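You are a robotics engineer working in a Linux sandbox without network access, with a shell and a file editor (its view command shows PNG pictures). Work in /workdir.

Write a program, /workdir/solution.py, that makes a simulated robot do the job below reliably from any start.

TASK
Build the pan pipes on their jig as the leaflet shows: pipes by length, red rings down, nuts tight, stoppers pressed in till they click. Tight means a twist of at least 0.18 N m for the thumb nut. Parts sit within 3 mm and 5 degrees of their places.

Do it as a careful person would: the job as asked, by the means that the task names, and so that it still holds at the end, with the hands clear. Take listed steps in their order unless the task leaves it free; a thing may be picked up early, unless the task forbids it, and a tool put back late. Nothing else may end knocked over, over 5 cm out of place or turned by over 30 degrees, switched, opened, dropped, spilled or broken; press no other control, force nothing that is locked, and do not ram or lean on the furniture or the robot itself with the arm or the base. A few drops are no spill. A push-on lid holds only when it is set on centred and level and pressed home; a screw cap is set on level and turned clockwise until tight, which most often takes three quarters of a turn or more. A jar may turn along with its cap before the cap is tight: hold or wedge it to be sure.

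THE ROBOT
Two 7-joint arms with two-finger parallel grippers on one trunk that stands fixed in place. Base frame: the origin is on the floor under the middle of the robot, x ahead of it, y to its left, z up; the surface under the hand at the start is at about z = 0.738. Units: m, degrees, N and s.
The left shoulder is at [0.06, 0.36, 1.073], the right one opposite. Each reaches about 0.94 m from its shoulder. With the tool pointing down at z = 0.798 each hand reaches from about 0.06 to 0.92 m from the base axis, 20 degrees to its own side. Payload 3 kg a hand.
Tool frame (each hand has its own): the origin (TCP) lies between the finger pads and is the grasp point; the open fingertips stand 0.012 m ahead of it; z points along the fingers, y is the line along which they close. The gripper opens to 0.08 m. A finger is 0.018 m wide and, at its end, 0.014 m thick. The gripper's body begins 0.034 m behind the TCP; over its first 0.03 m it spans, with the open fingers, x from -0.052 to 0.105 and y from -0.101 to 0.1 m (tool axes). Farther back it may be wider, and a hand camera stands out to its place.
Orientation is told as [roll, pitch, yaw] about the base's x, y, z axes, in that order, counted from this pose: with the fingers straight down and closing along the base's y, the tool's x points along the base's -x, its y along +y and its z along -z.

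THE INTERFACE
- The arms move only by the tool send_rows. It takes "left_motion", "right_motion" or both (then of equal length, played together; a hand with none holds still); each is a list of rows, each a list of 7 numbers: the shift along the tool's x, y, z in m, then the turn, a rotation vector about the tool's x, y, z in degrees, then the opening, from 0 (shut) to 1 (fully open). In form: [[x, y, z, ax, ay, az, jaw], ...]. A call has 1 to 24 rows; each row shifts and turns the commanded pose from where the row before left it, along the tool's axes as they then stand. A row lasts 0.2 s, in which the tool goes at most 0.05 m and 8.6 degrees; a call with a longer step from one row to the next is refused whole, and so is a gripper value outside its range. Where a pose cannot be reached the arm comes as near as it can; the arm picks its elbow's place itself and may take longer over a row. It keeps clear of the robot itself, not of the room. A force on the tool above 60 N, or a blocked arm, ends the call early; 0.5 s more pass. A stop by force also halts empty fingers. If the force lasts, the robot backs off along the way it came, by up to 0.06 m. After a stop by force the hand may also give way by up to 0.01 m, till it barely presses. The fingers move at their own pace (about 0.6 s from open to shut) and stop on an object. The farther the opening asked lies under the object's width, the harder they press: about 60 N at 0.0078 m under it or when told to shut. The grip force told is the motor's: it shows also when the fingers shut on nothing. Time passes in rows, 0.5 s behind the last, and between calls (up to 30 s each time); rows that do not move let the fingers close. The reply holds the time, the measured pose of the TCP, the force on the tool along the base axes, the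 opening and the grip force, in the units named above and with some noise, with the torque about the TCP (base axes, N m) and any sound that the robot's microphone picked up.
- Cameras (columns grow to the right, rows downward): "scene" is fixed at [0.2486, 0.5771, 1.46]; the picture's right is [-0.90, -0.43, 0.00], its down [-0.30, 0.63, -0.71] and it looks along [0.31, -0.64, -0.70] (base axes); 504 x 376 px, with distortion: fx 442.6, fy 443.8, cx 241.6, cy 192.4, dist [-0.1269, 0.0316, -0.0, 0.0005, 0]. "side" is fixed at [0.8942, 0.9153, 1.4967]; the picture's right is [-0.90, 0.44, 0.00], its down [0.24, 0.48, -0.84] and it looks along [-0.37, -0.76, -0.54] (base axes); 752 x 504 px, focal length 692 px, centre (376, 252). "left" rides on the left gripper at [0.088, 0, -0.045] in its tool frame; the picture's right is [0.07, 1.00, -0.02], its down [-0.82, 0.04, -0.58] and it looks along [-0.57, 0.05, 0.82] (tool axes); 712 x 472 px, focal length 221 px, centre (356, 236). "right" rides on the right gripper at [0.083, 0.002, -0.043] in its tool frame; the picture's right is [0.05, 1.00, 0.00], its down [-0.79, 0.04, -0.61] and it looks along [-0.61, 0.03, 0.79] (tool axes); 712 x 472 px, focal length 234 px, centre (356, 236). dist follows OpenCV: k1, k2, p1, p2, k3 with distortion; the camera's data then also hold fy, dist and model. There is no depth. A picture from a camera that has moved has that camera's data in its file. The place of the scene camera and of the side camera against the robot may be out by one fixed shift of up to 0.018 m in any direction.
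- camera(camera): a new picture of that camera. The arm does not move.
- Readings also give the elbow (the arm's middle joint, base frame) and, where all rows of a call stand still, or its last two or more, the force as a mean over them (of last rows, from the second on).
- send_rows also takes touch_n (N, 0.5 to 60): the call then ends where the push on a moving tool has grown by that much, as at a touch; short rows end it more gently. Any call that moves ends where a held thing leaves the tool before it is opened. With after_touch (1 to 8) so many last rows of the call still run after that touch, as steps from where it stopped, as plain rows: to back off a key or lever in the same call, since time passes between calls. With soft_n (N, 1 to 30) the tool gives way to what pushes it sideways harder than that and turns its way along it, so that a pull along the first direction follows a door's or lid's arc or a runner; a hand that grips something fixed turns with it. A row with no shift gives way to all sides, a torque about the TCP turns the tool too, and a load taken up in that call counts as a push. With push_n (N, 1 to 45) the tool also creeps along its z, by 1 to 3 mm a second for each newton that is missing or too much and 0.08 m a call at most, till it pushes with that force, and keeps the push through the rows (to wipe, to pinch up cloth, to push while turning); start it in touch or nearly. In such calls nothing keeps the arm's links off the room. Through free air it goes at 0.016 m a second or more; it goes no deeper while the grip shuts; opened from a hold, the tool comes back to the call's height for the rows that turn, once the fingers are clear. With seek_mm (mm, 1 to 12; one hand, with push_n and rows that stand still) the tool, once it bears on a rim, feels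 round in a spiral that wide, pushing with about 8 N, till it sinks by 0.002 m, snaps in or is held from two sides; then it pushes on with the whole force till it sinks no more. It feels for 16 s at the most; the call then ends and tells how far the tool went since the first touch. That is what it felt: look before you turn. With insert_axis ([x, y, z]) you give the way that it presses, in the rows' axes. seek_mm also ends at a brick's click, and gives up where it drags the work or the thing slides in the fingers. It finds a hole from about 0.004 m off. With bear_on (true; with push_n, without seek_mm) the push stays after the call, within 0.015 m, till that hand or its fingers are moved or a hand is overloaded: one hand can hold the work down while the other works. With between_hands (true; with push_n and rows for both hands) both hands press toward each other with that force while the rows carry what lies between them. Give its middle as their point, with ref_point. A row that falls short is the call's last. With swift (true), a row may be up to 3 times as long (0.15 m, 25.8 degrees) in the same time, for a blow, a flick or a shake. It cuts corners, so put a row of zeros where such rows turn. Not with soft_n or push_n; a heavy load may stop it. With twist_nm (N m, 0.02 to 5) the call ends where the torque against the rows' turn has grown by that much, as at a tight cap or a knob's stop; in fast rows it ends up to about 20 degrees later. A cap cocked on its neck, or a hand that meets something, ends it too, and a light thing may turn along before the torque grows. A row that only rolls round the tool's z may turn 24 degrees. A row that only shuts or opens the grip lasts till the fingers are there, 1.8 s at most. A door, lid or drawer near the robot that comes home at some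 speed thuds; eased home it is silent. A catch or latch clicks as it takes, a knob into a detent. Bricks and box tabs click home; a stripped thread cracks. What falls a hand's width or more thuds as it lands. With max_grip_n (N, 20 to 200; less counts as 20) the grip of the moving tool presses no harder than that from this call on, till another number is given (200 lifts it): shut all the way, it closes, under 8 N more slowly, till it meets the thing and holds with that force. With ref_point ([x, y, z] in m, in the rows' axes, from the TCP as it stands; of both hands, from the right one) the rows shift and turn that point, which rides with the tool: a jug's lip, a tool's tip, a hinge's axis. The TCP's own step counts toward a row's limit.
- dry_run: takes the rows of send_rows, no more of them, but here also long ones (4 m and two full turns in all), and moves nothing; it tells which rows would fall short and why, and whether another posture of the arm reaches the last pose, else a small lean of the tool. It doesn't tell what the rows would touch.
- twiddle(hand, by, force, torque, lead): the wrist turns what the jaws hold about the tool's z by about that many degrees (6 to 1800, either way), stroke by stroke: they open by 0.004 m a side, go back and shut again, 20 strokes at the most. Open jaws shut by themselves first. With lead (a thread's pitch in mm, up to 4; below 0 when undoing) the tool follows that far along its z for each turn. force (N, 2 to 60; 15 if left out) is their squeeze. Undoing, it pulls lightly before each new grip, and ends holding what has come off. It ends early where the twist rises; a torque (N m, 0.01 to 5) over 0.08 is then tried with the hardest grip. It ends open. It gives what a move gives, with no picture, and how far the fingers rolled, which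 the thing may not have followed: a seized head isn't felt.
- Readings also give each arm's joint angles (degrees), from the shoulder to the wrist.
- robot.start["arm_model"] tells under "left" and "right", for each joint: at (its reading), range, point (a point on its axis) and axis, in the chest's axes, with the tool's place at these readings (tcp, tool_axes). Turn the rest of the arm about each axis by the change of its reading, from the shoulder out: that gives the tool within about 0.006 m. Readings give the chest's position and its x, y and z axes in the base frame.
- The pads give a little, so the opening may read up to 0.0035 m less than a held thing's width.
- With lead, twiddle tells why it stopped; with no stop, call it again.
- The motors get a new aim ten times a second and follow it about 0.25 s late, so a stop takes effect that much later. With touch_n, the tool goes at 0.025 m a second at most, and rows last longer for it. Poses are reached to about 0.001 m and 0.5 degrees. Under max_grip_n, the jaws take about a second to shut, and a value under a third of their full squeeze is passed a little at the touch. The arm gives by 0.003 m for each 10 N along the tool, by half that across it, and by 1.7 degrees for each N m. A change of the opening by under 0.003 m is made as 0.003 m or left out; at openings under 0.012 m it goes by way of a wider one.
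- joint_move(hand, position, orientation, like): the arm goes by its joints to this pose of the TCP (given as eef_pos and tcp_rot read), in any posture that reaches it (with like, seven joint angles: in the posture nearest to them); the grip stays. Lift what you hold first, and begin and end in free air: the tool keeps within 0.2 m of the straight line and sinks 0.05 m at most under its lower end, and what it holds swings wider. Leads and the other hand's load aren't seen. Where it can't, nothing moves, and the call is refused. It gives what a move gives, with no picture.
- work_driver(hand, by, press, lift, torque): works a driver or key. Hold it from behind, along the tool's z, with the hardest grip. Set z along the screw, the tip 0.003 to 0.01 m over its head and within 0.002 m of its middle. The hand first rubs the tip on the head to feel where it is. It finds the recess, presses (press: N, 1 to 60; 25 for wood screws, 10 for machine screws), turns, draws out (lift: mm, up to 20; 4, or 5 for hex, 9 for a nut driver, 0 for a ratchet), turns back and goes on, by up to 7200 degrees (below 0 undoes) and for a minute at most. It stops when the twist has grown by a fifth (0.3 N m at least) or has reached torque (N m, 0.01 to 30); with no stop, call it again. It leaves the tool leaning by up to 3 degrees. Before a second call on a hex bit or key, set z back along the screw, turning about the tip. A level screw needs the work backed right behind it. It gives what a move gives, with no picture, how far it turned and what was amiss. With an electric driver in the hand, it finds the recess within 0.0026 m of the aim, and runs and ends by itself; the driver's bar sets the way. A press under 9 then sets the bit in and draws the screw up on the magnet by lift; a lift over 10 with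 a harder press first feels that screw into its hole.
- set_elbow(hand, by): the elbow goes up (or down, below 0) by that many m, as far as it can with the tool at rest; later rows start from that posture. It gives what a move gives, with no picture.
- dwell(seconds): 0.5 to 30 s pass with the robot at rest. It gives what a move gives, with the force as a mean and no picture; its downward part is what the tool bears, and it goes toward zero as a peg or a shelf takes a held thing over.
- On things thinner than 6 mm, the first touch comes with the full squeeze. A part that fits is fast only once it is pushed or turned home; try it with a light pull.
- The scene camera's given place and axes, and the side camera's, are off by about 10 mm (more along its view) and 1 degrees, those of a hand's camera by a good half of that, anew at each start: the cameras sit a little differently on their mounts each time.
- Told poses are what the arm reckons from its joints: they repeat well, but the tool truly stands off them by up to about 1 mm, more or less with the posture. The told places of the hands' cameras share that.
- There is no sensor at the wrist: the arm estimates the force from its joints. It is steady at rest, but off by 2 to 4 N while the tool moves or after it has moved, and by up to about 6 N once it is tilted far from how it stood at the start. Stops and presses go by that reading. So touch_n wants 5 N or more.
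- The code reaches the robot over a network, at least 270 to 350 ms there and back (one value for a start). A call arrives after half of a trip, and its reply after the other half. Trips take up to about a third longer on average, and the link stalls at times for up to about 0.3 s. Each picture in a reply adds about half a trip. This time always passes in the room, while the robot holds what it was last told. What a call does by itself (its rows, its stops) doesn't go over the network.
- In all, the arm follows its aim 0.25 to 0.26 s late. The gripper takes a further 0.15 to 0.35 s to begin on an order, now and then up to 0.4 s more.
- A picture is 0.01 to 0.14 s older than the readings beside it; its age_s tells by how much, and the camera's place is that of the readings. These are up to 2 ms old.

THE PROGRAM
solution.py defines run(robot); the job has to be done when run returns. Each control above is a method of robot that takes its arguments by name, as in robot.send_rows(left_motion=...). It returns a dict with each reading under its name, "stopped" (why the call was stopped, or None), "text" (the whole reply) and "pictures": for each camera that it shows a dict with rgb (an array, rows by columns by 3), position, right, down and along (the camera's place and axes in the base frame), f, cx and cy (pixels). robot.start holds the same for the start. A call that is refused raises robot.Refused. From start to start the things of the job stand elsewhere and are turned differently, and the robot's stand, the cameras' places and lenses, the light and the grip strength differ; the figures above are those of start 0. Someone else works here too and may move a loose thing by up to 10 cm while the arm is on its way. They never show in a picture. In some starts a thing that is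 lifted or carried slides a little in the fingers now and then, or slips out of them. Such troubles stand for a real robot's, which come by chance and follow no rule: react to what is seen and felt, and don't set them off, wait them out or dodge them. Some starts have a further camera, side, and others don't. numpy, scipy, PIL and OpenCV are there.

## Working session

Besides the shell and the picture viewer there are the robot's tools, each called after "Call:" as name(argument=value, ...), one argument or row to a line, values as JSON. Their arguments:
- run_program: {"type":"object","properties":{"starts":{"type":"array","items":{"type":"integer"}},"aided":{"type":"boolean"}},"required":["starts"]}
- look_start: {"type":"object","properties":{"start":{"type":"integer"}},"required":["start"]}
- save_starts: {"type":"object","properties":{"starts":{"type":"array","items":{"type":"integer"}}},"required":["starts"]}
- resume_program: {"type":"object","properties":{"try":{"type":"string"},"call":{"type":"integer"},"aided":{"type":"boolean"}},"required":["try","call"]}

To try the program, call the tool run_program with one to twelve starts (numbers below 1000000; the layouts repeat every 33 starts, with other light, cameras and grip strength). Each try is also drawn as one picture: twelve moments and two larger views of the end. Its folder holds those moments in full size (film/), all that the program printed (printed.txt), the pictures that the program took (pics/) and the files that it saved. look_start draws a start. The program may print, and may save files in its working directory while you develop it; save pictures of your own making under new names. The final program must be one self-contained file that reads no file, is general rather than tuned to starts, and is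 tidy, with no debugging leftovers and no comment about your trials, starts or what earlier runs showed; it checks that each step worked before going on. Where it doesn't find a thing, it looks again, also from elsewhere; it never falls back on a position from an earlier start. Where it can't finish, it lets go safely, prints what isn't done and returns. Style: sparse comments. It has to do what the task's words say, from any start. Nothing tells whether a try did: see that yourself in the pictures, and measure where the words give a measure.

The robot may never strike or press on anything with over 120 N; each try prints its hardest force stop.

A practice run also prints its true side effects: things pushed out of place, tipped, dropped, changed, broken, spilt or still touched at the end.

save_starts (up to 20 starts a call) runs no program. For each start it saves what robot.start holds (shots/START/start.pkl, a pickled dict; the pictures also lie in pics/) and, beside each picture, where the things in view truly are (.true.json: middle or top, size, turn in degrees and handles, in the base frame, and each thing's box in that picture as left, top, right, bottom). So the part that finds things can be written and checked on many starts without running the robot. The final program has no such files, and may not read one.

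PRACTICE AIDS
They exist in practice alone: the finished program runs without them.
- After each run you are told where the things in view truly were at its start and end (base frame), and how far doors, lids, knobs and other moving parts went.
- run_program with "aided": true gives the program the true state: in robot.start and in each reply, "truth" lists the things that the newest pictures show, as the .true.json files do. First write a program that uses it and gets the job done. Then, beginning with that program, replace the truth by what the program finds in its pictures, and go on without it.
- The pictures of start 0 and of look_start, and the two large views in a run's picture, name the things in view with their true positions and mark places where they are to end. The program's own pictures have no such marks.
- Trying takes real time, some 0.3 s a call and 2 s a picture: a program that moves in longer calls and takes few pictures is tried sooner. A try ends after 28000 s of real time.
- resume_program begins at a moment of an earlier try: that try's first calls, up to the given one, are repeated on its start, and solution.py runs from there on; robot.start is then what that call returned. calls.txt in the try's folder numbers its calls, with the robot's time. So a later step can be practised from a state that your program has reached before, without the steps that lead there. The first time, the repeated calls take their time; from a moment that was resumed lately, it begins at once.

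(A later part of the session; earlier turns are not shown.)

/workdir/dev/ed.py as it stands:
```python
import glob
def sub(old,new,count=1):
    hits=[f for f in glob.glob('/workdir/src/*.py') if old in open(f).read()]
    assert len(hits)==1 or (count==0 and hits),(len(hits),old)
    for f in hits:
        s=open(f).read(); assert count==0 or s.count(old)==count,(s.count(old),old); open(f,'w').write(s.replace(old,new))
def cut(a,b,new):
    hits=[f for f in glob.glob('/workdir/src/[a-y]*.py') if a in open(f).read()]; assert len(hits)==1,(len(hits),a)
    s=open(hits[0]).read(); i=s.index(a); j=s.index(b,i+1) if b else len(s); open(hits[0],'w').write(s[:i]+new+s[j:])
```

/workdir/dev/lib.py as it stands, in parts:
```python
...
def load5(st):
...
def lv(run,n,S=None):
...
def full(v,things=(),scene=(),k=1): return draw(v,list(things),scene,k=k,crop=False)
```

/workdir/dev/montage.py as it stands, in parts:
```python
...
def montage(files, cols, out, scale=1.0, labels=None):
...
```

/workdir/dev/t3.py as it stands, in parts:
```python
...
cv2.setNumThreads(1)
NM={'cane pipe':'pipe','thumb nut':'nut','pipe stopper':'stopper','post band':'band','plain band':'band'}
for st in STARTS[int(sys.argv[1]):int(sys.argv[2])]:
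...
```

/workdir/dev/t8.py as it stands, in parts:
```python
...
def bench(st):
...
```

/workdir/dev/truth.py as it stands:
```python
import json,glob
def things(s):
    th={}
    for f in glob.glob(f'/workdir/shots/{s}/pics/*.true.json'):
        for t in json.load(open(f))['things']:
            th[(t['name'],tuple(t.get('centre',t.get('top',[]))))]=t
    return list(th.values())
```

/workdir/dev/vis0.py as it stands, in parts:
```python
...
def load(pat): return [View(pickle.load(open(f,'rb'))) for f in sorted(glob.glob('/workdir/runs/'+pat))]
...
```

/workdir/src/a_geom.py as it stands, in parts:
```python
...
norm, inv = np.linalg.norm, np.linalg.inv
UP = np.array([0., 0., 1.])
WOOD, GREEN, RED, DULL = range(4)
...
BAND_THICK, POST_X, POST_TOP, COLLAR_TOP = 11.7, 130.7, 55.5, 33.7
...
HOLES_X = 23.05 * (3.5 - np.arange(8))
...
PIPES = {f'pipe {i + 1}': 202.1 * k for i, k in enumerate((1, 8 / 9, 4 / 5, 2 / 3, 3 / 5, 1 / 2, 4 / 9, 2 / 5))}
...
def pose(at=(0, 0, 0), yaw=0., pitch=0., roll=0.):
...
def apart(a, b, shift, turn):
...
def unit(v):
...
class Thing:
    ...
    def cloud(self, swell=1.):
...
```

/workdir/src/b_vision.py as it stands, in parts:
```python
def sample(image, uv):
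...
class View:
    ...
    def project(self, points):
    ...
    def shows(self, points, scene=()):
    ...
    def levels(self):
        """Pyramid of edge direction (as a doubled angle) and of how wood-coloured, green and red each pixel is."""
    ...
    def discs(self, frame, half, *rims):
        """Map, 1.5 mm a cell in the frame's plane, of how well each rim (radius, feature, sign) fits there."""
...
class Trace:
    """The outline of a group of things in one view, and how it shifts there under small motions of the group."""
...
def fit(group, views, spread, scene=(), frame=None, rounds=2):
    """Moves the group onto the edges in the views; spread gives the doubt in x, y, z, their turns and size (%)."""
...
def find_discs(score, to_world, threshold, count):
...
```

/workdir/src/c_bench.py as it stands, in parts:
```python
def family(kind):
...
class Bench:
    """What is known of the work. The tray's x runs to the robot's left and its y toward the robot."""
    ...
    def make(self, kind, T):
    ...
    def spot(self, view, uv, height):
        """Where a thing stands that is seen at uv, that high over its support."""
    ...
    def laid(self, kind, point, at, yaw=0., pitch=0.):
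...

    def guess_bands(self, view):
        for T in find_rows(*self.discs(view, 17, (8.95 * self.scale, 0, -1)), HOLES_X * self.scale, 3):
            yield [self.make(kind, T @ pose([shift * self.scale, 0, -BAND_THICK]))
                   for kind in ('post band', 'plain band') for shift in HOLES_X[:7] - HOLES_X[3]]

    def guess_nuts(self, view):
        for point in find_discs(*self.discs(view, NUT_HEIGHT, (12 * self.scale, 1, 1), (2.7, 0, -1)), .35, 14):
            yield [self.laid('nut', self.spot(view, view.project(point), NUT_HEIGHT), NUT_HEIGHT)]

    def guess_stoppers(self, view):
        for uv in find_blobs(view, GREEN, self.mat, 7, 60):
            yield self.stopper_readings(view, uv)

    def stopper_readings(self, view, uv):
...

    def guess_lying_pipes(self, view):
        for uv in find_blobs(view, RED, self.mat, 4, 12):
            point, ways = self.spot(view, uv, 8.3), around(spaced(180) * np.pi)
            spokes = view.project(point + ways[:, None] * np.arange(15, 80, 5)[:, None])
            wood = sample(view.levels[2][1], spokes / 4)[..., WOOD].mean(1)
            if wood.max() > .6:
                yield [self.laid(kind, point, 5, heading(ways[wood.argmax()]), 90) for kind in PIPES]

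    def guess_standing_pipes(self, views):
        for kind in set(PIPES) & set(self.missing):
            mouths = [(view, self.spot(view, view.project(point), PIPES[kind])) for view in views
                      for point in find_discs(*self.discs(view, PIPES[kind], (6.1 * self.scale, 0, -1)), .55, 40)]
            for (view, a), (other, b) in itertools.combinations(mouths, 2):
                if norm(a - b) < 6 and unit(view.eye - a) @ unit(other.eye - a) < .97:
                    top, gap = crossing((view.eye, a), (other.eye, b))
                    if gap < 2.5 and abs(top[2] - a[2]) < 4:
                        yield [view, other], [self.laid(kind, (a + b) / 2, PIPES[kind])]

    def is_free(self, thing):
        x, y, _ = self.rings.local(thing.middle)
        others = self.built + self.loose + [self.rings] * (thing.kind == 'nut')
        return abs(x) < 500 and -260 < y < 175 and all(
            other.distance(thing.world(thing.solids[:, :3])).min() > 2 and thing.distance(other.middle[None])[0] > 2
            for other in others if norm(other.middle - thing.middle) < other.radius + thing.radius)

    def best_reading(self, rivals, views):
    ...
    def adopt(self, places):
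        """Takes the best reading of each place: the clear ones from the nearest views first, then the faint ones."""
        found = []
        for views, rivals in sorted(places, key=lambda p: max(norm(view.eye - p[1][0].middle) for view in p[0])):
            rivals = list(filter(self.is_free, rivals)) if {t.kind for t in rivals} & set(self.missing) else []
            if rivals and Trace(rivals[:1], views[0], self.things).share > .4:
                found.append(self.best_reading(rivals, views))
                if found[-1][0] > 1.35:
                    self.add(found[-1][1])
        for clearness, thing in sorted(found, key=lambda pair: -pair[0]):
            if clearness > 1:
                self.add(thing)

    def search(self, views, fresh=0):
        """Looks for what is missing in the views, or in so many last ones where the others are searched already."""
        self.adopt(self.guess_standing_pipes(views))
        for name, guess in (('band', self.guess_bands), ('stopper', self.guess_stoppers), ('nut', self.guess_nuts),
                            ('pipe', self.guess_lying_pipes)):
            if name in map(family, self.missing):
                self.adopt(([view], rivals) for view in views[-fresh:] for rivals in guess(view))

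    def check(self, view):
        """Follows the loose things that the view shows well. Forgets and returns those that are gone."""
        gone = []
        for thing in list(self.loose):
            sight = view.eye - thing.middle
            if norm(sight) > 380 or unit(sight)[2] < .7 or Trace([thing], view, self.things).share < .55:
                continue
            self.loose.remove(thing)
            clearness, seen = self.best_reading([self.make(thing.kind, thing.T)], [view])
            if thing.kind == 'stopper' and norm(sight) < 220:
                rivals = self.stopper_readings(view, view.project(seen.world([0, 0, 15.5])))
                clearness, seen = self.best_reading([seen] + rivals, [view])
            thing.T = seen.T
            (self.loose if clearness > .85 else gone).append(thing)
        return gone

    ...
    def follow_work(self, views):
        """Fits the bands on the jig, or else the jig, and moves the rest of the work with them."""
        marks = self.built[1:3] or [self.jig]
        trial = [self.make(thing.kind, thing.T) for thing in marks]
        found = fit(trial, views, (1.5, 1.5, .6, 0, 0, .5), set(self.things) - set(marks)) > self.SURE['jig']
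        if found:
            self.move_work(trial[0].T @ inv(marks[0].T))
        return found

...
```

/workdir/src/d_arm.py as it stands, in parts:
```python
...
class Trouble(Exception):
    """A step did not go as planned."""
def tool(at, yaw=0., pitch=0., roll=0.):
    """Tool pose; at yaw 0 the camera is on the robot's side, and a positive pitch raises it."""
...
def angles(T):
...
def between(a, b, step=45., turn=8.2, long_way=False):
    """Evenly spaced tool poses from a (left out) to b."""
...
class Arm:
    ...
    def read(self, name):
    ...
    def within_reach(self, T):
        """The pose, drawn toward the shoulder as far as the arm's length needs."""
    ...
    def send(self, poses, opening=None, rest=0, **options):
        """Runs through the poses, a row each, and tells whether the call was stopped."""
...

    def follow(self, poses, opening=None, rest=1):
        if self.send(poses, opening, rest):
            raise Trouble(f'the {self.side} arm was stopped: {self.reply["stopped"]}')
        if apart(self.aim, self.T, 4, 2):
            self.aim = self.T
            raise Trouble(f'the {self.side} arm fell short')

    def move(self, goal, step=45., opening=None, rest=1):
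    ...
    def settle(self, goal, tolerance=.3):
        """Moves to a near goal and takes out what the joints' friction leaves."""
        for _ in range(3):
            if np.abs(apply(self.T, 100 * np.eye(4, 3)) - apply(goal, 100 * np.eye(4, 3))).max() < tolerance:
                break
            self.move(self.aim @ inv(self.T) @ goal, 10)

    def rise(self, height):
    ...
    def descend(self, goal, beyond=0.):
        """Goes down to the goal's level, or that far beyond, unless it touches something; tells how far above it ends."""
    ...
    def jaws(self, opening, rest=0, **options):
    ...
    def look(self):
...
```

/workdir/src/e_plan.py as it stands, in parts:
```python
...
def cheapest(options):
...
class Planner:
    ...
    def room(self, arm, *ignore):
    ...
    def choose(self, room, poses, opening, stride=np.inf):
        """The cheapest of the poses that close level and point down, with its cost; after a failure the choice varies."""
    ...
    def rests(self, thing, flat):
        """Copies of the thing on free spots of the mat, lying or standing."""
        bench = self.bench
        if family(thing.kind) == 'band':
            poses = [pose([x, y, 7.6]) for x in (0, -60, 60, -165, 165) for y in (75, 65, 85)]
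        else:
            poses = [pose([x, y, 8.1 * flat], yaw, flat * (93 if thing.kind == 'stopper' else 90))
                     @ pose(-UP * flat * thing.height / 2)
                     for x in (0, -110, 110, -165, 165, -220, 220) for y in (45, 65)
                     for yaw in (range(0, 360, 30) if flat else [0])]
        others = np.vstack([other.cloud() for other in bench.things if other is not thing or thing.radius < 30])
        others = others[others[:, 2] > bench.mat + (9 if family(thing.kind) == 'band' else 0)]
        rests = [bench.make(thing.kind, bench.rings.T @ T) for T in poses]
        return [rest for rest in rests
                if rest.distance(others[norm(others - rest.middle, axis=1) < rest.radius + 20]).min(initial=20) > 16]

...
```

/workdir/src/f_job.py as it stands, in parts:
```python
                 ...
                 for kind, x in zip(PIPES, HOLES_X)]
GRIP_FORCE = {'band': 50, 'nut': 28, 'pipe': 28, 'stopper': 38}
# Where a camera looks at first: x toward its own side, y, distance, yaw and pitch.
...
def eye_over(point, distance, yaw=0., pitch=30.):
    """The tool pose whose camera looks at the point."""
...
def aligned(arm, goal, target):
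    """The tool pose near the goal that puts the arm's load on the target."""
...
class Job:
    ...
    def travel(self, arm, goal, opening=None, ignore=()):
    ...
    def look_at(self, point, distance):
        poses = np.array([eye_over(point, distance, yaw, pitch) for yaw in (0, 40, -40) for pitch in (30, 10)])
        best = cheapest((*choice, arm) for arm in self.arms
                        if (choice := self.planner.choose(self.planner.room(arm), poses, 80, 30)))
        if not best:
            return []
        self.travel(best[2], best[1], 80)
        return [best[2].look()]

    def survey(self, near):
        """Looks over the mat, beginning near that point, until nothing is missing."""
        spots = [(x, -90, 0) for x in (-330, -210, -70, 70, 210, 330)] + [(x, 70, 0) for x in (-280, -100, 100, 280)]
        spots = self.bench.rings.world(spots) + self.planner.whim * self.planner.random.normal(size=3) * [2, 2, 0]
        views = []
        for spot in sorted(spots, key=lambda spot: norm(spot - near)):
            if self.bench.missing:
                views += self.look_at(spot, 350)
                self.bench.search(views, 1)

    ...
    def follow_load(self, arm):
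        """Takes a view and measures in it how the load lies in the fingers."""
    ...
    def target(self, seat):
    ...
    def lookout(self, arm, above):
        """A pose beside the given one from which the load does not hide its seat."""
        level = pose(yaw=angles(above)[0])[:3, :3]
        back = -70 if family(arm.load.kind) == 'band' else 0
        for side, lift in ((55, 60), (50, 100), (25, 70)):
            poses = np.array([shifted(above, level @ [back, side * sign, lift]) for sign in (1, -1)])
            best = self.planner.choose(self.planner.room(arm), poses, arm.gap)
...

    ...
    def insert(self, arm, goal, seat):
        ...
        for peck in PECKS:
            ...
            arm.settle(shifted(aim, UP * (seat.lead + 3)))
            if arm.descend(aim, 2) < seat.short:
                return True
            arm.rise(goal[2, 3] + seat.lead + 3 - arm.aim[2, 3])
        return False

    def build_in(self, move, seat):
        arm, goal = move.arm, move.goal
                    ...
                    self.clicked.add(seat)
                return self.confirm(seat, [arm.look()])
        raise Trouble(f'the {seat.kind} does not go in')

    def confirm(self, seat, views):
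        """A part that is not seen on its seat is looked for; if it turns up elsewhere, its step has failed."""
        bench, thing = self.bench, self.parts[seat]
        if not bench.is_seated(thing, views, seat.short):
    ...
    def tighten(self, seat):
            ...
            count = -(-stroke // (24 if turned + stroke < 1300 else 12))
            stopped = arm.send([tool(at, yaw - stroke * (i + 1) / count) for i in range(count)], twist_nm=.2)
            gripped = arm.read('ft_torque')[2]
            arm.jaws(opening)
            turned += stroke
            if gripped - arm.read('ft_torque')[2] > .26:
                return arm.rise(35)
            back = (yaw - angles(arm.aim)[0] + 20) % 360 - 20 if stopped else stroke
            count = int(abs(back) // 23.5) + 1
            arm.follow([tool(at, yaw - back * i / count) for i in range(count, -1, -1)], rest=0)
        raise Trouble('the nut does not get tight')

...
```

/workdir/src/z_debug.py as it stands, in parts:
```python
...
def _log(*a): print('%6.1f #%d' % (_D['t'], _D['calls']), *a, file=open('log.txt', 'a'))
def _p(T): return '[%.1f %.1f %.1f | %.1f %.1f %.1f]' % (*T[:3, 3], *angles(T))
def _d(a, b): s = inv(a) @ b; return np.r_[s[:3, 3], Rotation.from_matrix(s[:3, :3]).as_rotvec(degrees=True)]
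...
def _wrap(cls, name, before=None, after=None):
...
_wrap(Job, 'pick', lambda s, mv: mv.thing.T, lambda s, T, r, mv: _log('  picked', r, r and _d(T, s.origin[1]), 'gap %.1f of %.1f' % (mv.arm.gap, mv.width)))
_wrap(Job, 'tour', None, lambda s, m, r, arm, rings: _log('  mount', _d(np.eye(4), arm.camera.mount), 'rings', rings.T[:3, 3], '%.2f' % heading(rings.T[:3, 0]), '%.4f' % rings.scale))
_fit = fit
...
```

```bash
cd /workdir/runs; cat > ../dev/lg <<'E'
#!/bin/bash
# lg RUN FROMCALL TOCALL [all]
awk -v a=$2 -v b=$3 -v all=$4 '{n=substr($2,2)+0; if(n>=a&&n<=b&&(all!=""||$3!=".")) print}' /workdir/runs/$1/log.txt | tr -s ' ' | cut -c1-${W:-210}
E
chmod +x ../dev/lg; grep "work moved\|TROUBLE\|sight\|follow_load" 010_start0/log.txt | tr -s ' ' | cut -c1-150 | sed -n '6,14p'; grep -B3 "fell short" 010_start0/log.txt | head -4 | tr -s ' ' | cut -c1-400; echo; grep "GONE\|search" 010_start1/log.txt | tr -s ' '| cut -c1-200; echo;  grep -A32 "STEP tighten" 010_start8/log.txt | head -50 | tr -s ' ' | cut -c1-220; echo; grep -B6 -A12 "slipped" 010_start14/log.txt | tr -s ' ' | cut -c1-250
```

```text
 153.6 #73 look v024 right follow_load
 153.6 #73 work moved False [0. 0. 0. 0. 0. 0.] ['0.00'] err [-0.42 -0.34 -0.92]
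 153.6 #73 TROUBLE Trouble('the jig is not where it was') 
 192.5 #92 look v027 right follow_load
 192.5 #92 work moved False [0. 0. 0. 0. 0. 0.] ['0.00'] err [-0.42 -0.34 -0.92]
 192.5 #92 TROUBLE Trouble('the jig is not where it was') 
 232.1 #111 look v030 right follow_load
 232.1 #111 work moved True [ 0.68 -0.61 -0.83 0. 0. 0.12] ['0.58'] err [ 0.27 0.26 -1.75]
 235.9 #113 look v031 right follow_load
 277.7 #133 look v038 right look_at
 277.7 #133 search [] missing ['plain band']
 283.0 #134 . r 16 [ 389. -381.3 1084.2] [0.2, -0.3, 0.6] F [-0.6, -0.9, 1.4] Tz 0.07 gap 80.0 0.0 
 283.0 #134 TROUBLE Trouble('the right arm fell short') 

 82.6 #39 search [('pipe 3', 1, [244.0, -54.0, 81.0]), ('pipe 5', 1, [260.0, -149.0, 61.0]), ('pipe 8', 1, [295.0, -61.0, 40.0]), ('pipe 6', 1, [-240.0, -78.0, 51.0]), ('pipe 4', 1, [338.0, -125.0, 67
 98.5 #41 search [] missing ['pipe 1', 'pipe 2']
 102.3 #43 search [] missing ['pipe 1', 'pipe 2']
 106.3 #45 search [] missing ['pipe 1', 'pipe 2']
 110.7 #47 search [] missing ['pipe 1', 'pipe 2']
 123.1 #51 search [] missing ['pipe 1', 'pipe 2']
 133.4 #54 search [] missing ['pipe 1', 'pipe 2']
 137.9 #56 search [] missing ['pipe 1', 'pipe 2']
 147.1 #59 search [] missing ['pipe 1', 'pipe 2']
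 151.6 #61 search [] missing ['pipe 1', 'pipe 2']
 161.9 #64 search [] missing ['pipe 1', 'pipe 2']

 244.5 #111 STEP tighten the right nut real 224s
 246.7 #112 . r 4 [ 592.6 -267.9 870.5] [160.2, 0.1, -0.5] F [3.0, 1.2, 0.2] Tz -0.05 gap 32.8 0.2 
 246.7 #113 look v032 right tighten
 246.7 #113 work moved True [ 0.26 -0.2 0.07 0. 0. 0.07] ['0.59'] err [ 0.23 -0.97 0.92]
 248.8 #114 . r 3 [ 594.3 -268.2 853.3] [159.7, -0.2, 0.0] F [2.8, 1.0, 0.0] Tz 0.0 gap 32.8 0.1 
 250.1 #115 . r 2 [ 594.3 -268.2 853.4] [160.2, -0.1, 0.0] F [3.3, 0.9, -0.2] Tz 0.04 gap 32.8 0.1 
 251.3 #116 . r 2 [ 594.2 -268.1 853.3] [160.2, 0.3, 0.2] F [3.3, 1.0, 0.1] Tz -0.01 gap 32.8 0.1 
 254.2 #117 . r 10 {'touch_n': 6} [ 594.4 -268.2 835.6] [160.2, 0.3, 0.2] F [2.1, 1.1, -0.1] Tz 0.1 gap 32.8 0.1 
 254.2 #117 descend left 0.1 off [ 0.31 -0.08]
 256.0 #118 . r 1 {'max_grip_n': 28} [ 594.4 -268.3 835.7] [160.2, 0.3, 0.2] F [2.1, 0.9, -0.1] Tz 0.1 gap 23.9 24.8 
 258.7 #119 . r 9 {'twist_nm': 0.2} [ 593.7 -268.1 835.2] [-50.0, 0.2, 0.4] F [4.0, 0.1, -0.1] Tz -0.08 gap 23.8 24.1 
 260.0 #120 . r 1 [ 593.7 -267.8 835.2] [-49.8, 0.2, 0.4] F [3.6, 0.4, -0.1] Tz -0.05 gap 32.8 0.0 
 262.8 #121 . r 10 [ 593.9 -267.7 836.1] [160.6, -0.1, -0.2] F [1.4, -0.5, 0.4] Tz -0.13 gap 32.8 0.0 
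 264.4 #122 . r 1 {'max_grip_n': 28} [ 593.7 -267.8 835.9] [160.2, -0.2, -0.2] F [1.2, -1.2, 0.1] Tz -0.09 gap 25.1 24.3 
 267.6 #123 . r 9 {'twist_nm': 0.2} [ 593.9 -267.7 835.3] [-50.0, 0.1, 0.2] F [2.5, -1.4, -0.9] Tz 0.01 gap 25.0 24.0 
 269.0 #124 . r 1 [ 593.8 -267.4 835.2] [-50.0, 0.0, 0.3] F [1.8, -0.3, -0.7] Tz -0.09 gap 33.0 0.1 
 271.9 #125 . r 10 [ 594. -267.8 835.3] [160.6, 0.1, -0.4] F [2.5, 1.4, -0.6] Tz -0.11 gap 33.0 0.0 
 273.6 #126 . r 1 {'max_grip_n': 28} [ 593.8 -268. 835.2] [160.1, 0.0, -0.4] F [2.0, 1.0, 0.3] Tz -0.12 gap 24.8 25.6 
 277.5 #127 . r 9 {'twist_nm': 0.2} [ 593.6 -267.7 834.8] [-50.1, 0.1, 0.2] F [2.8, -1.4, 0.5] Tz -0.11 gap 24.7 24.8 
 278.9 #128 . r 1 [ 593.7 -267.6 835.3] [-50.0, 0.1, 0.2] F [2.3, -1.1, 0.5] Tz -0.1 gap 32.8 0.0 
 281.8 #129 . r 10 [ 592.9 -267.5 836. ] [160.7, 0.0, -0.3] F [2.0, -1.2, 0.1] Tz -0.1 gap 32.8 0.0 
 283.6 #130 . r 1 {'max_grip_n': 28} [ 592.9 -267.7 835.1] [160.3, -0.1, -0.3] F [2.3, -2.1, 0.3] Tz -0.03 gap 23.5 24.3 
 286.3 #131 . r 9 {'twist_nm': 0.2} [ 594. -267.9 835.2] [-50.1, 0.0, 0.0] F [1.6, -0.6, -1.1] Tz -0.02 gap 23.5 24.4 
 287.5 #132 . r 1 [ 594. -268. 835.2] [-49.9, 0.0, 0.5] F [1.7, -0.6, -0.7] Tz -0.14 gap 32.5 0.1 
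 290.4 #133 . r 10 [ 593.5 -267. 835.9] [160.4, 0.0, -0.1] F [1.4, -2.6, 0.4] Tz -0.1 gap 32.5 0.0 
 292.0 #134 . r 1 {'max_grip_n': 28} [ 593.7 -267.5 835.8] [159.9, 0.0, -0.1] F [1.3, -2.7, 0.2] Tz -0.12 gap 25.1 24.0 
 295.9 #135 . r 9 {'twist_nm': 0.2} [ 593.7 -268.2 835.3] [-50.2, 0.2, 0.2] F [1.4, 0.3, -0.2] Tz -0.1 gap 25.1 23.5 
 297.4 #136 . r 1 [ 593.7 -267.9 835.3] [-50.0, 0.2, 0.2] F [1.1, 0.6, -0.1] Tz -0.06 gap 32.1 0.1 
 300.3 #137 . r 10 [ 593.7 -267.6 835.7] [160.4, 0.0, -0.4] F [1.6, -0.4, -0.7] Tz -0.13 gap 32.1 0.0 
 302.2 #138 . r 1 {'max_grip_n': 28} [ 593.7 -267.8 835.6] [160.2, -0.1, -0.4] F [1.2, -0.3, -0.9] Tz -0.09 gap 25.0 24.1 
 305.6 #139 . r 9 {'twist_nm': 0.2} [ 594.2 -267.7 835.1] [-50.2, 0.2, 0.0] F [2.9, -0.1, 0.1] Tz -0.08 gap 24.8 23.7 
 307.5 #140 . r 1 [ 594.1 -267.7 835.2] [-50.0, 0.1, 0.1] F [2.6, -0.1, 0.2] Tz -0.07 gap 32.8 0.1 
 310.4 #141 . r 10 [ 593.9 -268.4 835.5] [160.4, 0.1, -0.5] F [1.8, -0.4, -0.1] Tz -0.09 gap 32.8 0.1 

 106.3 #48 . r 11 {'touch_n': 6} [532.4 144.2 773.4] [85.0, 0.2, 0.0] F [0.6, 0.8, -1.8] Tz 0.06 gap 40.1 0.0 
 106.3 #48 descend left 1.0 off [0.35 0.5 ]
 108.1 #49 . r 3 {'max_grip_n': 50} [532.3 144.1 773.5] [85.0, 0.2, 0.0] F [0.7, 0.5, -1.9] Tz 0.06 gap 27.6 55.0 
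 109.7 #50 . r 4 [532. 143.3 798.5] [85.0, 0.2, 0.0] F [1.8, 1.5, -3.6] Tz -0.1 gap 27.6 55.0 
 109.7 #50 picked True [-1.33 0.64 0.93 0. 0.54 0.02] gap 27.6 of 28.0
 111.2 #51 . r 18 [531.7 143.6 871.8] [85.0, 0.1, -0.1] F [1.3, -0.3, -1.5] Tz -0.08 gap 0.0 42.1 row 4 (right hand): the held thing left the tool; the commanded 
 111.2 #51 TROUBLE Trouble('the post band slipped out of the fingers') 
 112.8 #52 . r 4 [531.8 143.7 871.8] [85.1, 0.1, -0.1] F [1.3, -0.4, -1.6] Tz -0.08 gap 0.0 41.7 
 114.4 #53 . r 4 [531.7 143.4 902.2] [85.0, 0.0, -0.1] F [1.6, 0.1, -1.0] Tz -0.08 gap 0.0 42.4 
 116.0 #54 . l 4 [ 449.9 377. 1092.9] [-0.2, -0.2, 0.0] F [0.3, -0.8, 1.4] Tz -0.06 gap 80.0 0.1 
 120.6 #55 . r 19 [ 453. 77.9 1008.8] [0.0, 10.0, 0.1] F [1.2, 0.7, -1.1] Tz 0.04 gap 80.0 0.1 
 120.6 #56 look v019 right look_at
 120.6 #56 search [('post band', 1, [168.0, 74.0, 34.0])] missing []
 120.6 #56 PLAN 0s ('right', 'post band', 1, 'cost 10', 'at', [168.0, 74.0, 34.0], '[533.2 144.4 768.0 | 85.0 -0.1 0.0]', 'open 40.0', 'build', '[691.2 -34.6 793.6 | 85.2 0.0 0.0]')
 126.5 #57 . r 20 [532.8 144.2 882.9] [85.0, 0.0, 0.2] F [1.9, -0.4, -1.7] Tz -0.06 gap 39.9 0.0 
 126.5 #58 look v020 right observe
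 129.8 #59 . r 8 [532.2 144.6 795.2] [85.0, 0.0, 0.2] F [2.1, 0.5, -0.7] Tz 0.05 gap 39.9 0.0 
 129.8 #60 look v021 right observe
 131.7 #61 . r 2 [532.1 144.2 791.5] [84.5, 0.0, -0.4] F [1.6, 1.1, -0.9] Tz 0.12 gap 39.9 0.1 
```

```bash
cd /workdir/runs; grep -A1 "twist_nm" 010_start8/log.txt | grep -v "^--" | sed -n '17,30p' | tr -s ' ' | cut -c1-190; echo; grep -A1 "twist_nm" 010_start14/log.txt | grep -v "^--" | sed -n '17,30p' | tr -s ' ' | cut -c1-190; echo; ../dev/lg 010_start0 110 122; ../dev/lg 010_start0 132 135 a; cd ../dev; export OMP_NUM_THREADS=1; cat > t10.py <<'E'
from lib import *
ims=[]
for n in (24,30,31):
    v,B=lv('010_start0',n); ims.append(full(v,B.held+B.built[1:2],B.things))
for n in (6,7,8):
    v,B=lv('010_start1',n); ims.append(full(v,[t for t in B.loose if t.kind in PIPES],B.things))
montage(ims,3,'/tmp/m.png',.85)
E
python3 t10.py
```

```text
 337.5 #151 . r 18 {'twist_nm': 0.2} [ 593.5 -267.4 835.2] [26.5, -0.1, 0.3] F [1.5, -0.8, 0.5] Tz -0.07 gap 24.4 23.2 row 13 (right hand): the torque grew by the amount asked; the co 
 338.9 #152 . r 1 [ 593.5 -267.5 835.3] [26.5, -0.1, 0.3] F [1.7, -0.8, 0.5] Tz -0.05 gap 32.2 0.0 
 344.0 #155 . r 18 {'twist_nm': 0.2} [ 594.5 -268.3 836. ] [157.6, 0.1, 0.0] F [2.3, -0.8, -0.2] Tz -0.04 gap 23.7 20.7 row 2 (right hand): the torque grew by the amount asked; the com 
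 345.4 #156 . r 1 [ 594.5 -268.7 836. ] [157.5, 0.0, 0.0] F [2.5, -0.8, -0.8] Tz -0.08 gap 32.5 0.0 
 349.6 #159 . r 18 {'twist_nm': 0.2} [ 594.7 -269. 834.9] [152.5, 0.0, 0.0] F [2.0, 0.0, -0.3] Tz -0.09 gap 23.5 24.1 row 2 (right hand): the torque grew by the amount asked; the com 
 351.1 #160 . r 1 [ 594.7 -268.9 834.9] [152.6, 0.0, 0.0] F [2.2, 0.1, -1.7] Tz -0.12 gap 32.5 0.0 
 355.3 #163 . r 18 {'twist_nm': 0.2} [ 593.9 -268.1 835.4] [143.3, -0.1, 0.0] F [4.2, -0.2, 1.1] Tz -0.09 gap 23.5 23.7 row 3 (right hand): the torque grew by the amount asked; the com 
 357.1 #164 . r 1 [ 593.8 -268. 835.4] [143.8, -0.1, 0.0] F [3.8, 0.2, 0.4] Tz 0.03 gap 32.5 0.1 
 361.7 #167 . r 18 {'twist_nm': 0.2} [ 593.9 -268. 835.7] [137.1, -0.1, 0.0] F [3.4, 0.4, -1.4] Tz -0.27 gap 23.5 24.0 row 3 (right hand): the torque grew by the amount asked; the com 
 363.2 #168 . r 1 [ 593.8 -268. 835.7] [137.3, -0.1, 0.0] F [2.7, 0.6, -1.6] Tz -0.02 gap 32.5 0.0 
 367.7 #171 . r 18 {'twist_nm': 0.2} [ 594.2 -267.8 835.7] [154.0, 0.0, 0.0] F [2.4, 0.6, -0.8] Tz -0.1 gap 24.4 19.3 row 2 (right hand): the torque grew by the amount asked; the com 
 369.5 #172 . r 1 [ 594.2 -267.8 835.7] [154.1, 0.0, 0.0] F [1.9, 0.6, -0.8] Tz -0.02 gap 32.4 0.1 
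 373.7 #175 . r 18 {'twist_nm': 0.2} [ 594.7 -268.3 835.5] [156.6, -0.1, 0.0] F [2.2, -0.3, 0.2] Tz -0.02 gap 23.7 15.6 row 2 (right hand): the torque grew by the amount asked; the com 
 375.2 #176 . r 1 [ 594.7 -268.6 835.3] [156.6, -0.1, 0.0] F [2.5, -0.1, 0.0] Tz -0.04 gap 32.5 0.0 

 363.7 #175 . r 18 {'twist_nm': 0.2} [ 681.7 -159.9 843.1] [-11.2, -0.4, 0.2] F [1.4, -0.2, -0.6] Tz -0.14 gap 22.0 24.1 row 17 (right hand): the torque grew by the amount asked; the co 
 365.4 #176 . r 1 [ 681.7 -160. 843.1] [-11.2, -0.4, 0.2] F [1.4, -0.4, -1.0] Tz -0.02 gap 31.2 0.1 
 372.5 #179 . r 18 {'twist_nm': 0.2} [ 681.7 -160.3 842.5] [157.5, -0.2, 0.3] F [-0.1, 0.3, -1.6] Tz -0.06 gap 22.0 25.4 row 2 (right hand): the torque grew by the amount asked; the com 
 374.2 #180 . r 1 [ 681.7 -160.3 842.4] [157.6, -0.2, 0.3] F [0.3, -1.2, -1.6] Tz 0.03 gap 31.0 0.1 
 378.2 #183 . r 18 {'twist_nm': 0.2} [ 682. -160.7 843.8] [155.8, -0.3, 0.2] F [2.0, -0.1, -0.7] Tz -0.18 gap 22.0 23.4 row 3 (right hand): the torque grew by the amount asked; the com 
 379.6 #184 . r 1 [ 682.2 -160.7 843.8] [156.0, -0.2, 0.2] F [1.4, -1.3, -0.9] Tz -0.11 gap 31.0 0.1 
 383.9 #187 . r 18 {'twist_nm': 0.2} [ 681.7 -160.1 842.8] [153.2, 0.1, 0.0] F [2.9, -0.3, -0.6] Tz -0.18 gap 22.0 26.1 row 3 (right hand): the torque grew by the amount asked; the com 
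 385.5 #188 . r 1 [ 681.8 -160.2 842.8] [153.6, 0.1, 0.0] F [1.9, -0.4, -0.8] Tz -0.03 gap 31.0 0.1 
 389.9 #191 . r 18 {'twist_nm': 0.2} [ 682. -160.4 842.8] [150.7, 0.1, -0.1] F [2.4, -1.8, -1.6] Tz -0.07 gap 22.0 26.0 row 3 (right hand): the torque grew by the amount asked; the com 
 391.3 #192 . r 1 [ 682. -160.5 842.8] [150.8, 0.0, 0.0] F [1.9, -1.6, -1.6] Tz 0.04 gap 31.0 0.1 
 395.5 #195 . r 18 {'twist_nm': 0.2} [ 682. -160.5 842.9] [145.8, 0.0, -0.1] F [3.9, 0.1, -1.2] Tz -0.24 gap 22.0 24.3 row 3 (right hand): the torque grew by the amount asked; the com 
 397.2 #196 . r 1 [ 682. -160.4 842.9] [146.4, 0.0, -0.1] F [2.9, -0.3, -1.2] Tz -0.01 gap 31.0 0.0 
 401.1 #199 . r 18 {'twist_nm': 0.2} [ 681.5 -160.5 842.9] [162.7, 0.2, 0.0] F [2.7, 0.1, -0.3] Tz -0.04 gap 23.2 23.6 row 2 (right hand): the torque grew by the amount asked; the com 
 402.5 #200 . r 1 [ 681.4 -160.5 842.8] [162.8, 0.1, 0.0] F [2.1, -0.3, -1.1] Tz 0.05 gap 31.0 0.1 

 232.1 #111 look v030 right follow_load
 232.1 #111 load moved [ 0.37 -0.13 0.16 0.02 0.12 0.19] tip [ 0.4 -0.06 0.12] score [0.51 0.5 ] 
 232.1 #111 work moved True [ 0.68 -0.61 -0.83 0. 0. 0.12] ['0.58'] err [ 0.27 0.26 -1.75]
 235.9 #113 look v031 right follow_load
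 235.9 #113 load moved [-0. 0.24 -0.22 -0.05 0.06 -0.17] tip [ 0.01 0.19 -0.24] score [0.51 0.51] 
 235.9 #113 work moved True [ 0.02 -0.33 -0.74 0. 0. 0.03] ['0.59', '0.00'] err [ 0.59 0.24 -2.49]
 245.2 #118 descend left -0.8 off [-0.12 0.1 ]
 249.0 #121 look v032 right build_in
 249.0 #121 NOT SEATED plain band err [0.59 1.24 9.01]
 277.7 #132 . r 12 [ 510.5 -190.1 1002.3] [-39.8, 10.2, 0.9] F [0.0, -0.4, 0.1] Tz 0.01 gap 80.0 0.1 
 277.7 #133 look v038 right look_at
 277.7 #133 search [] missing ['plain band']
 283.0 #134 . r 16 [ 389. -381.3 1084.2] [0.2, -0.3, 0.6] F [-0.6, -0.9, 1.4] Tz 0.07 gap 80.0 0.0 
 283.0 #134 TROUBLE Trouble('the right arm fell short') 
 284.6 #135 . r 4 [ 389. -381.2 1084.2] [0.1, -0.3, 0.6] F [-0.6, -0.8, 1.4] Tz 0.07 gap 80.0 0.1 
```

View /tmp/m.png

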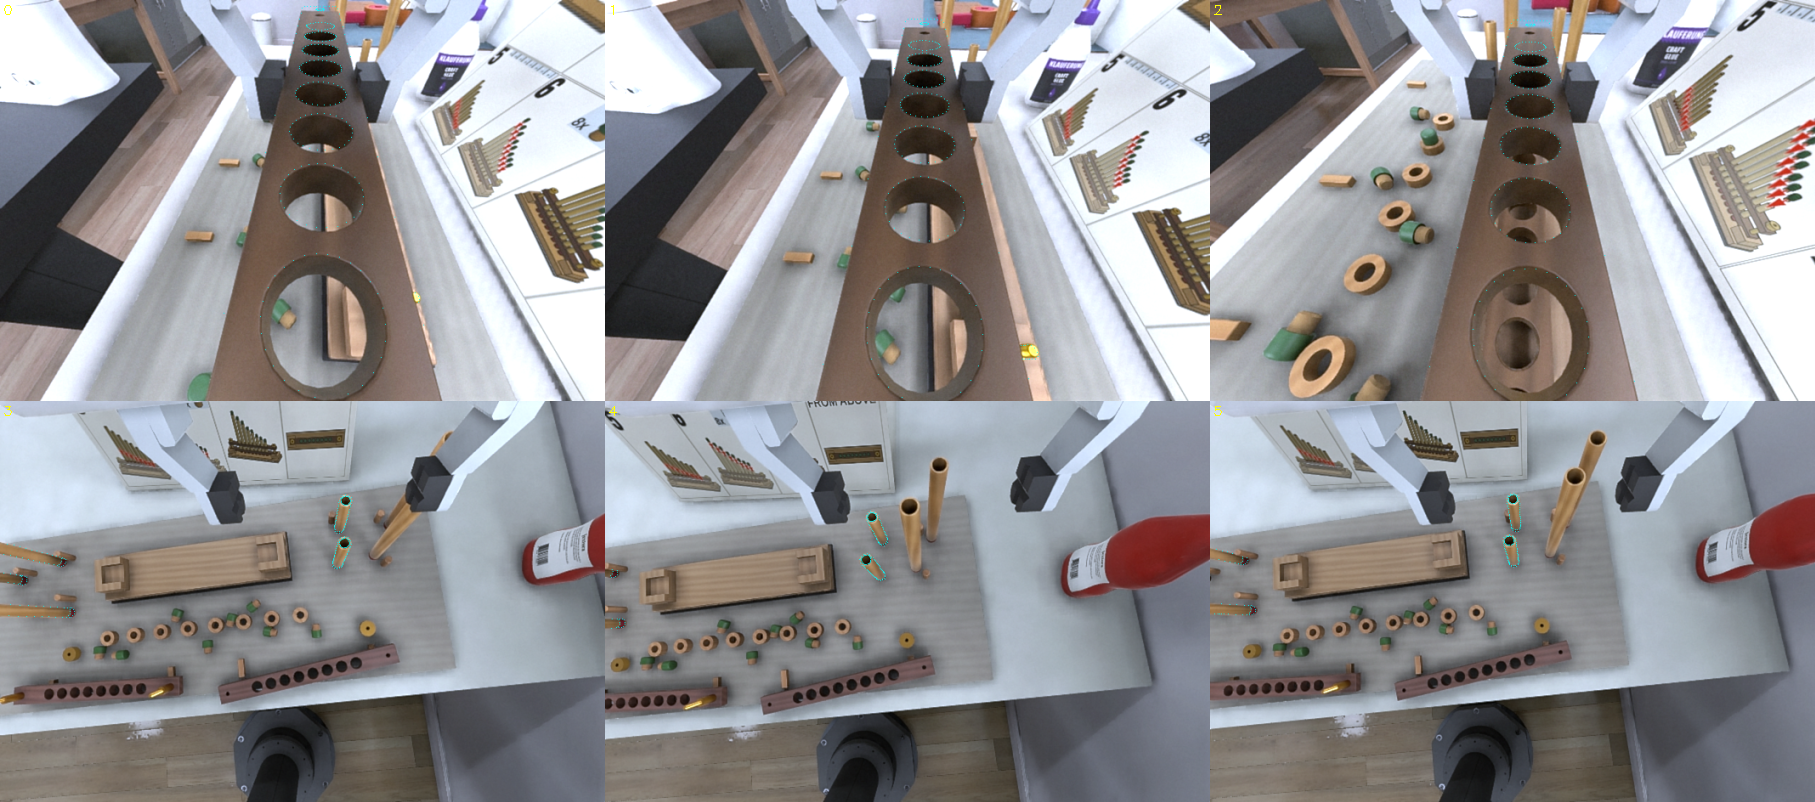

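```bash
cd /workdir/runs; ../dev/lg 010_start0 92 111; cd ../dev; export OMP_NUM_THREADS=1; cat > t10.py <<'E'
from lib import *
ims=[]
for n in (27,28,29):
    v,B=lv('010_start0',n); ims.append(full(v,[t for t in B.held+B.loose if 'band' in t.kind],B.things))
montage(ims,3,'/tmp/m.png',.85)
E
python3 t10.py
```

```text
 192.5 #92 look v027 right follow_load
 192.5 #92 load moved [ 0.26 0.25 -0.1 0.19 -0.06 0.08] tip [ 0.24 0.22 -0.1 ] score [0.53 0.21] 
 192.5 #92 work moved False [0. 0. 0. 0. 0. 0.] ['0.00'] err [-0.42 -0.34 -0.92]
 192.5 #92 TROUBLE Trouble('the jig is not where it was') 
 205.5 #96 descend left -0.1 off [-0.4 0.8]
 210.8 #99 PLAN 0s ('right', 'plain band', 1, 'cost 13', 'at', [-129.0, 84.0, 13.0], '[408.4 -103.5 768.1 | 85.9 0.2 -0.0]', 'open 39.9', 'build', '[606.4 -1.5 825.5 | 82.9 0.0 0.0]')
 213.8 #101 look v028 right observe
 217.1 #103 look v029 right observe
 224.4 #107 descend left 0.2 off [ 0.63 -0.38]
 228.1 #109 picked True [ 0.73 0.5 -0.09 0. -0.07 -0.2 ] gap 27.0 of 27.9
 232.1 #111 look v030 right follow_load
 232.1 #111 load moved [ 0.37 -0.13 0.16 0.02 0.12 0.19] tip [ 0.4 -0.06 0.12] score [0.51 0.5 ] 
 232.1 #111 work moved True [ 0.68 -0.61 -0.83 0. 0. 0.12] ['0.58'] err [ 0.27 0.26 -1.75]
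```

View /tmp/m.png

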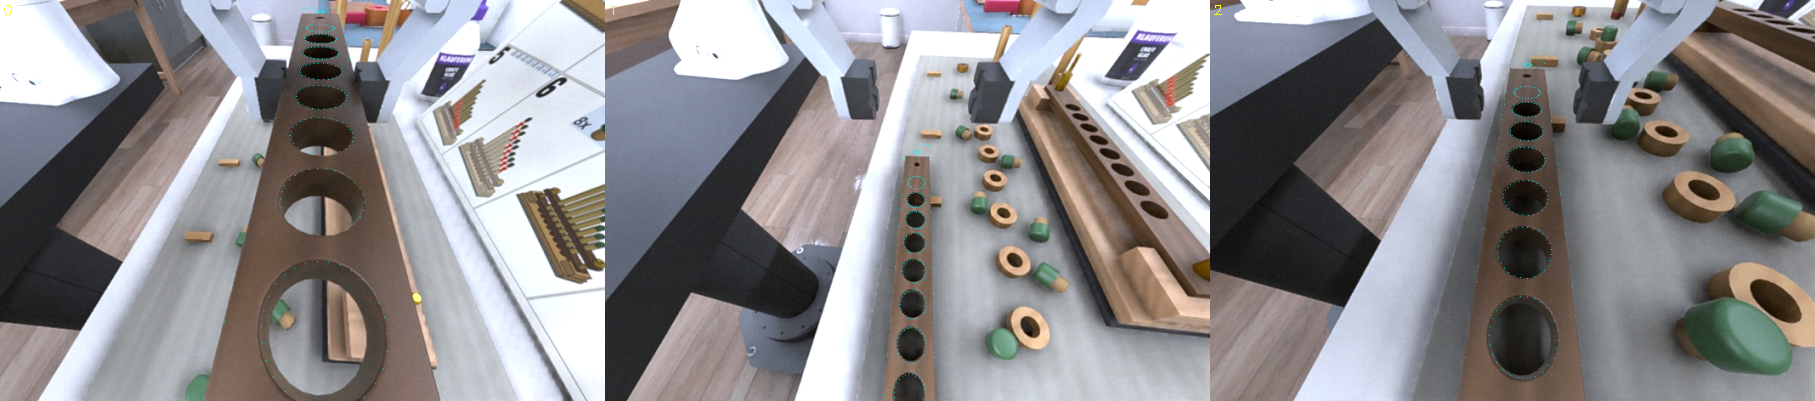

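```bash
cd /workdir/dev && export OMP_NUM_THREADS=1 && python3 - <<'E'
from ed import *
cut("    def guess_standing_pipes(self","    def is_free(self",'''    def guess_standing_pipes(self, view, views):
        """Mouths under which this view and another one show cane."""
        for kind in set(PIPES) & set(self.missing):
            for point in find_discs(*self.discs(view, PIPES[kind], (6.1 * self.scale, 0, -1)), .65, 30):
                axis = point - np.linspace(4, PIPES[kind] * self.scale - 12, 8)[:, None] * UP
                cane = {}
                for other in sorted(views, key=lambda other: norm(other.eye - point)):
                    if other is view or unit(view.eye - axis[4]) @ unit(other.eye - axis[4]) < .985:
                        wood = sample(other.levels[0][1], other.project(axis))[:, WOOD]
                        if wood.sum() > 3 and (wood - .7) @ other.shows(axis) > .5:
                            cane[other] = wood
                if view in cane and len(cane) > 1:
                    yield list({view, *list(cane)[:3]}), [
                        self.laid(name, self.spot(view, view.project(point), length), length)
                        for name, length in PIPES.items() if abs(length - PIPES[kind]) < 35]

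''')
sub("cane = {}","cane = []"); sub("cane[other] = wood","cane.append(other)"); sub("list({view, *list(cane)[:3]})","list({view, *cane[:3]})")
sub("def guess_bands(self, view):","def guess_bands(self, view, views):")
sub("""            yield [self.make(kind, T @ pose([shift * self.scale, 0, -BAND_THICK]))
                   for""","""            yield views, [self.make(kind, T @ pose([shift * self.scale, 0, -BAND_THICK]))
                          for""")
sub("def guess_nuts(self, view):","def guess_nuts(self, view, _):"); sub("yield [self.laid('nut',","yield [view], [self.laid('nut',")
sub("def guess_stoppers(self, view):","def guess_stoppers(self, view, _):"); sub("yield self.stopper_readings(view, uv)","yield [view], self.stopper_readings(view, uv)")
sub("def guess_lying_pipes(self, view):","def guess_lying_pipes(self, view, _):"); sub("yield [self.laid(kind, point, 5,","yield [view], [self.laid(kind, point, 5,")
cut("        self.adopt(self.guess_standing_pipes(views))","    def check(self",'''        for name, guess in (('pipe', self.guess_standing_pipes), ('band', self.guess_bands), ('stopper', self.guess_stoppers),
                            ('nut', self.guess_nuts), ('pipe', self.guess_lying_pipes)):
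            if name in map(family, self.missing):
                self.adopt(place for view in views[-fresh:] for place in guess(view, views))

''')
sub("""            if rivals and Trace(rivals[:1], views[0], self.things).share > .4:
""","""            shares = {view: Trace(rivals[:1], view, self.things).share for view in views if rivals}
            views = [view for view in sorted(shares, key=shares.get)[-3:] if shares[view] > .4]
            if views:
""")
sub("for shift in HOLES_X[:7] - HOLES_X[3]]","for shift in sorted(HOLES_X[:7] - HOLES_X[3], key=abs)]")
sub("""            clearness, seen = self.best_reading([self.make(thing.kind, thing.T)], [view])
""","""            shifts = (HOLES_X[2:5] - HOLES_X[3]) * self.scale if family(thing.kind) == 'band' else [0]
            clearness, seen = self.best_reading([self.make(thing.kind, thing.T @ pose([x, 0, 0])) for x in shifts], [view])
""")
sub("(1.5, 1.5, .6, 0, 0, .5)","(1.5, 1.5, 0, 0, 0, .5)")
sub("""        back = -70 if family(arm.load.kind) == 'band' else 0
        for side, lift in ((55, 60), (50, 100), (25, 70)):
""","""        band = family(arm.load.kind) == 'band'
        for back, side, lift in ((-70, 80, 10), (-20, 80, 10)) if band else ((0, 55, 60), (0, 50, 100), (0, 25, 70)):
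""")
sub("""    def follow(self, poses, opening=None, rest=1):""","""    def follow(self, poses, opening=None, rest=1, tolerance=25.):""")
sub("if apart(self.aim, self.T, 4, 2):\n            self.aim = self.T\n            raise Trouble(f'the {self.side} arm fell short')","""if apart(self.aim, self.T, 3, 2):
            self.aim = self.T
        if apart(poses[-1], self.T, tolerance, tolerance / 2):
            raise Trouble(f'the {self.side} arm fell short')""")
sub("self.move(self.aim @ inv(self.T) @ goal, 10)","self.follow(between(self.aim, self.aim @ inv(self.T) @ goal, 10), tolerance=4)")
sub("""        poses = np.array([eye_over(point, distance, yaw, pitch) for yaw in (0, 40, -40) for pitch in (30, 10)])
        best = cheapest((*choice, arm) for arm in self.arms
                        if (choice := self.planner.choose(self.planner.room(arm), poses, 80, 30)))
        if not best:
            return []
        self.travel(best[2], best[1], 80)
        return [best[2].look()]
""","""        goal = eye_over(point, distance)
        arm = min(self.arms, key=lambda arm: norm(arm.within_reach(goal) - goal) + norm(arm.aim - goal) / 5)
        self.travel(arm, arm.within_reach(goal), 80)
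        return arm.look()
""")
sub("views += self.look_at(spot, 350)","views.append(self.look_at(spot, 350))")
cut("            stopped = arm.send([tool(at, yaw - stroke","            count = int(abs(back)",'''            stopped = arm.send([tool(at, yaw - stroke * (i + 1) / count) for i in range(count)], twist_nm=.2)
            back = (yaw - angles(arm.aim)[0] + 20) % 360 - 20
            if stopped and back < 25 and arm.send([tool(at, yaw - turn) for turn in np.arange(back + 3, min(stroke, 75), 3)],
                                                  twist_nm=TIGHT):
                arm.jaws(opening)
                arm.rise(35)
                return self.confirm(seat._replace(short=1.5), [arm.look()], self.parts[seat])
            arm.jaws(opening)
            turned += stroke
''')
sub("""    def confirm(self, seat, views):""","""    def confirm(self, seat, views, thing):""")
sub("bench, thing = self.bench, self.parts[seat]","bench = self.bench")
sub("return self.confirm(seat, [arm.look()])","return self.confirm(seat, [arm.look()], move.thing)")
sub("GRIP_FORCE = ","TIGHT = .32\nGRIP_FORCE = ")
sub("""            if arm.descend(aim, 2) < seat.short:
                return True
""","""            if arm.descend(aim, 2) < seat.short:
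                self.follow_load(arm)
                seated = aligned(arm, arm.T, self.target(seat)) @ arm.grasp
                miss = np.abs(arm.load.cloud() - self.bench.make(seat.kind, seated).cloud()).max(0)
                return (miss < [5, 5, seat.short + 2]).all()
""")
sub("_wrap(Job, 'tour'","_wrap(Job, 'insert', None, lambda s, m, r, arm, g, seat: _log('  inserted', r, _d(aligned(arm, arm.T, s.target(seat)) @ arm.grasp, arm.load.T)))\n_wrap(Arm, 'follow', None, lambda s, m, r, P, *a, **k: apart(P[-1], s.T, 3, 2) and _log('  MISSED', _p(P[-1]), _p(s.T), s.read('joint angles'), s.reply['text'][-300:].replace('\\n', ' ')))\n_wrap(Job, 'tour'")
E
cat > t11.py <<'E'
# initial search on recorded tours
from lib import *
from truth import things as TT
cv2.setNumThreads(1)
NM={'cane pipe':'pipe','thumb nut':'nut','pipe stopper':'stopper','post band':'band','plain band':'band'}
def rep(name,st,B,t):
    err={}
    for x in TT(st):
        if x['name'] in NM: err[NM[x['name']]]=max(err.get(NM[x['name']],0),min([round(norm(l.middle-np.array(x['centre'])*1000)) for l in B.loose if family(l.kind)==NM[x['name']]] or [999]))
    print(name,'missing',B.missing,err,'%.0fs'%(time.time()-t),flush=True)
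for a in sys.argv[1:]:
    if a.isdigit():
        st=int(a); V,r=load5(st); fit([r],V[2:9],(1,1,1,0,0,.3,.5)); B=Bench(r); U=[V[2],V[7],V[8],V[9],V[15],V[16],V[17]]
    else:
        st=int(a.split('start')[1]); U=[lv(a,n) for n in ((1,4,6,7,8,11,13,14) if a<'010' else (1,4,6,7,8,9,12,14,15,16))]; B=U[0][1]; B.loose=[]; U=[u[0] for u in U]
    t=time.time(); B.search(U); rep(a,st,B,t)
E
(python3 t11.py 009_start0 010_start0 010_start1 010_start8 010_start14 1 3 4 > /tmp/o1 2>&1 & python3 t11.py 7 8 14 17 18 33 36 43 67 > /tmp/o2 2>&1; wait); cat /tmp/o1 /tmp/o2
```

```text
009_start0 missing [] {'band': 23, 'pipe': 1, 'nut': 1, 'stopper': 1} 19s
010_start0 missing [] {'band': 22, 'pipe': 1, 'nut': 2, 'stopper': 1} 24s
010_start1 missing [] {'band': 1, 'pipe': 63, 'nut': 1, 'stopper': 2} 23s
010_start8 missing [] {'band': 48, 'pipe': 69, 'nut': 0, 'stopper': 1} 33s
010_start14 missing ['post band'] {'band': 306, 'pipe': 7, 'nut': 1, 'stopper': 3} 62s
1 missing [] {'band': 2, 'pipe': 49, 'nut': 1, 'stopper': 1} 13s
3 missing ['post band'] {'band': 320, 'pipe': 98, 'nut': 1, 'stopper': 1} 19s
4 missing [] {'band': 2, 'pipe': 44, 'nut': 1, 'stopper': 2} 26s
7 missing [] {'band': 1, 'pipe': 2, 'nut': 1, 'stopper': 1} 17s
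8 missing [] {'band': 2, 'pipe': 2, 'nut': 1, 'stopper': 1} 24s
14 missing ['post band'] {'band': 284, 'pipe': 2, 'nut': 2, 'stopper': 1} 36s
17 missing ['post band'] {'band': 282, 'pipe': 1, 'nut': 2, 'stopper': 4} 33s
18 missing [] {'band': 1, 'pipe': 50, 'nut': 1, 'stopper': 2} 14s
33 missing [] {'band': 2, 'pipe': 2, 'nut': 3, 'stopper': 3} 24s
36 missing [] {'band': 3, 'pipe': 3, 'nut': 2, 'stopper': 3} 23s
43 missing ['post band'] {'band': 310, 'pipe': 40, 'nut': 1, 'stopper': 2} 24s
67 missing [] {'band': 1, 'pipe': 63, 'nut': 1, 'stopper': 2} 20s
```

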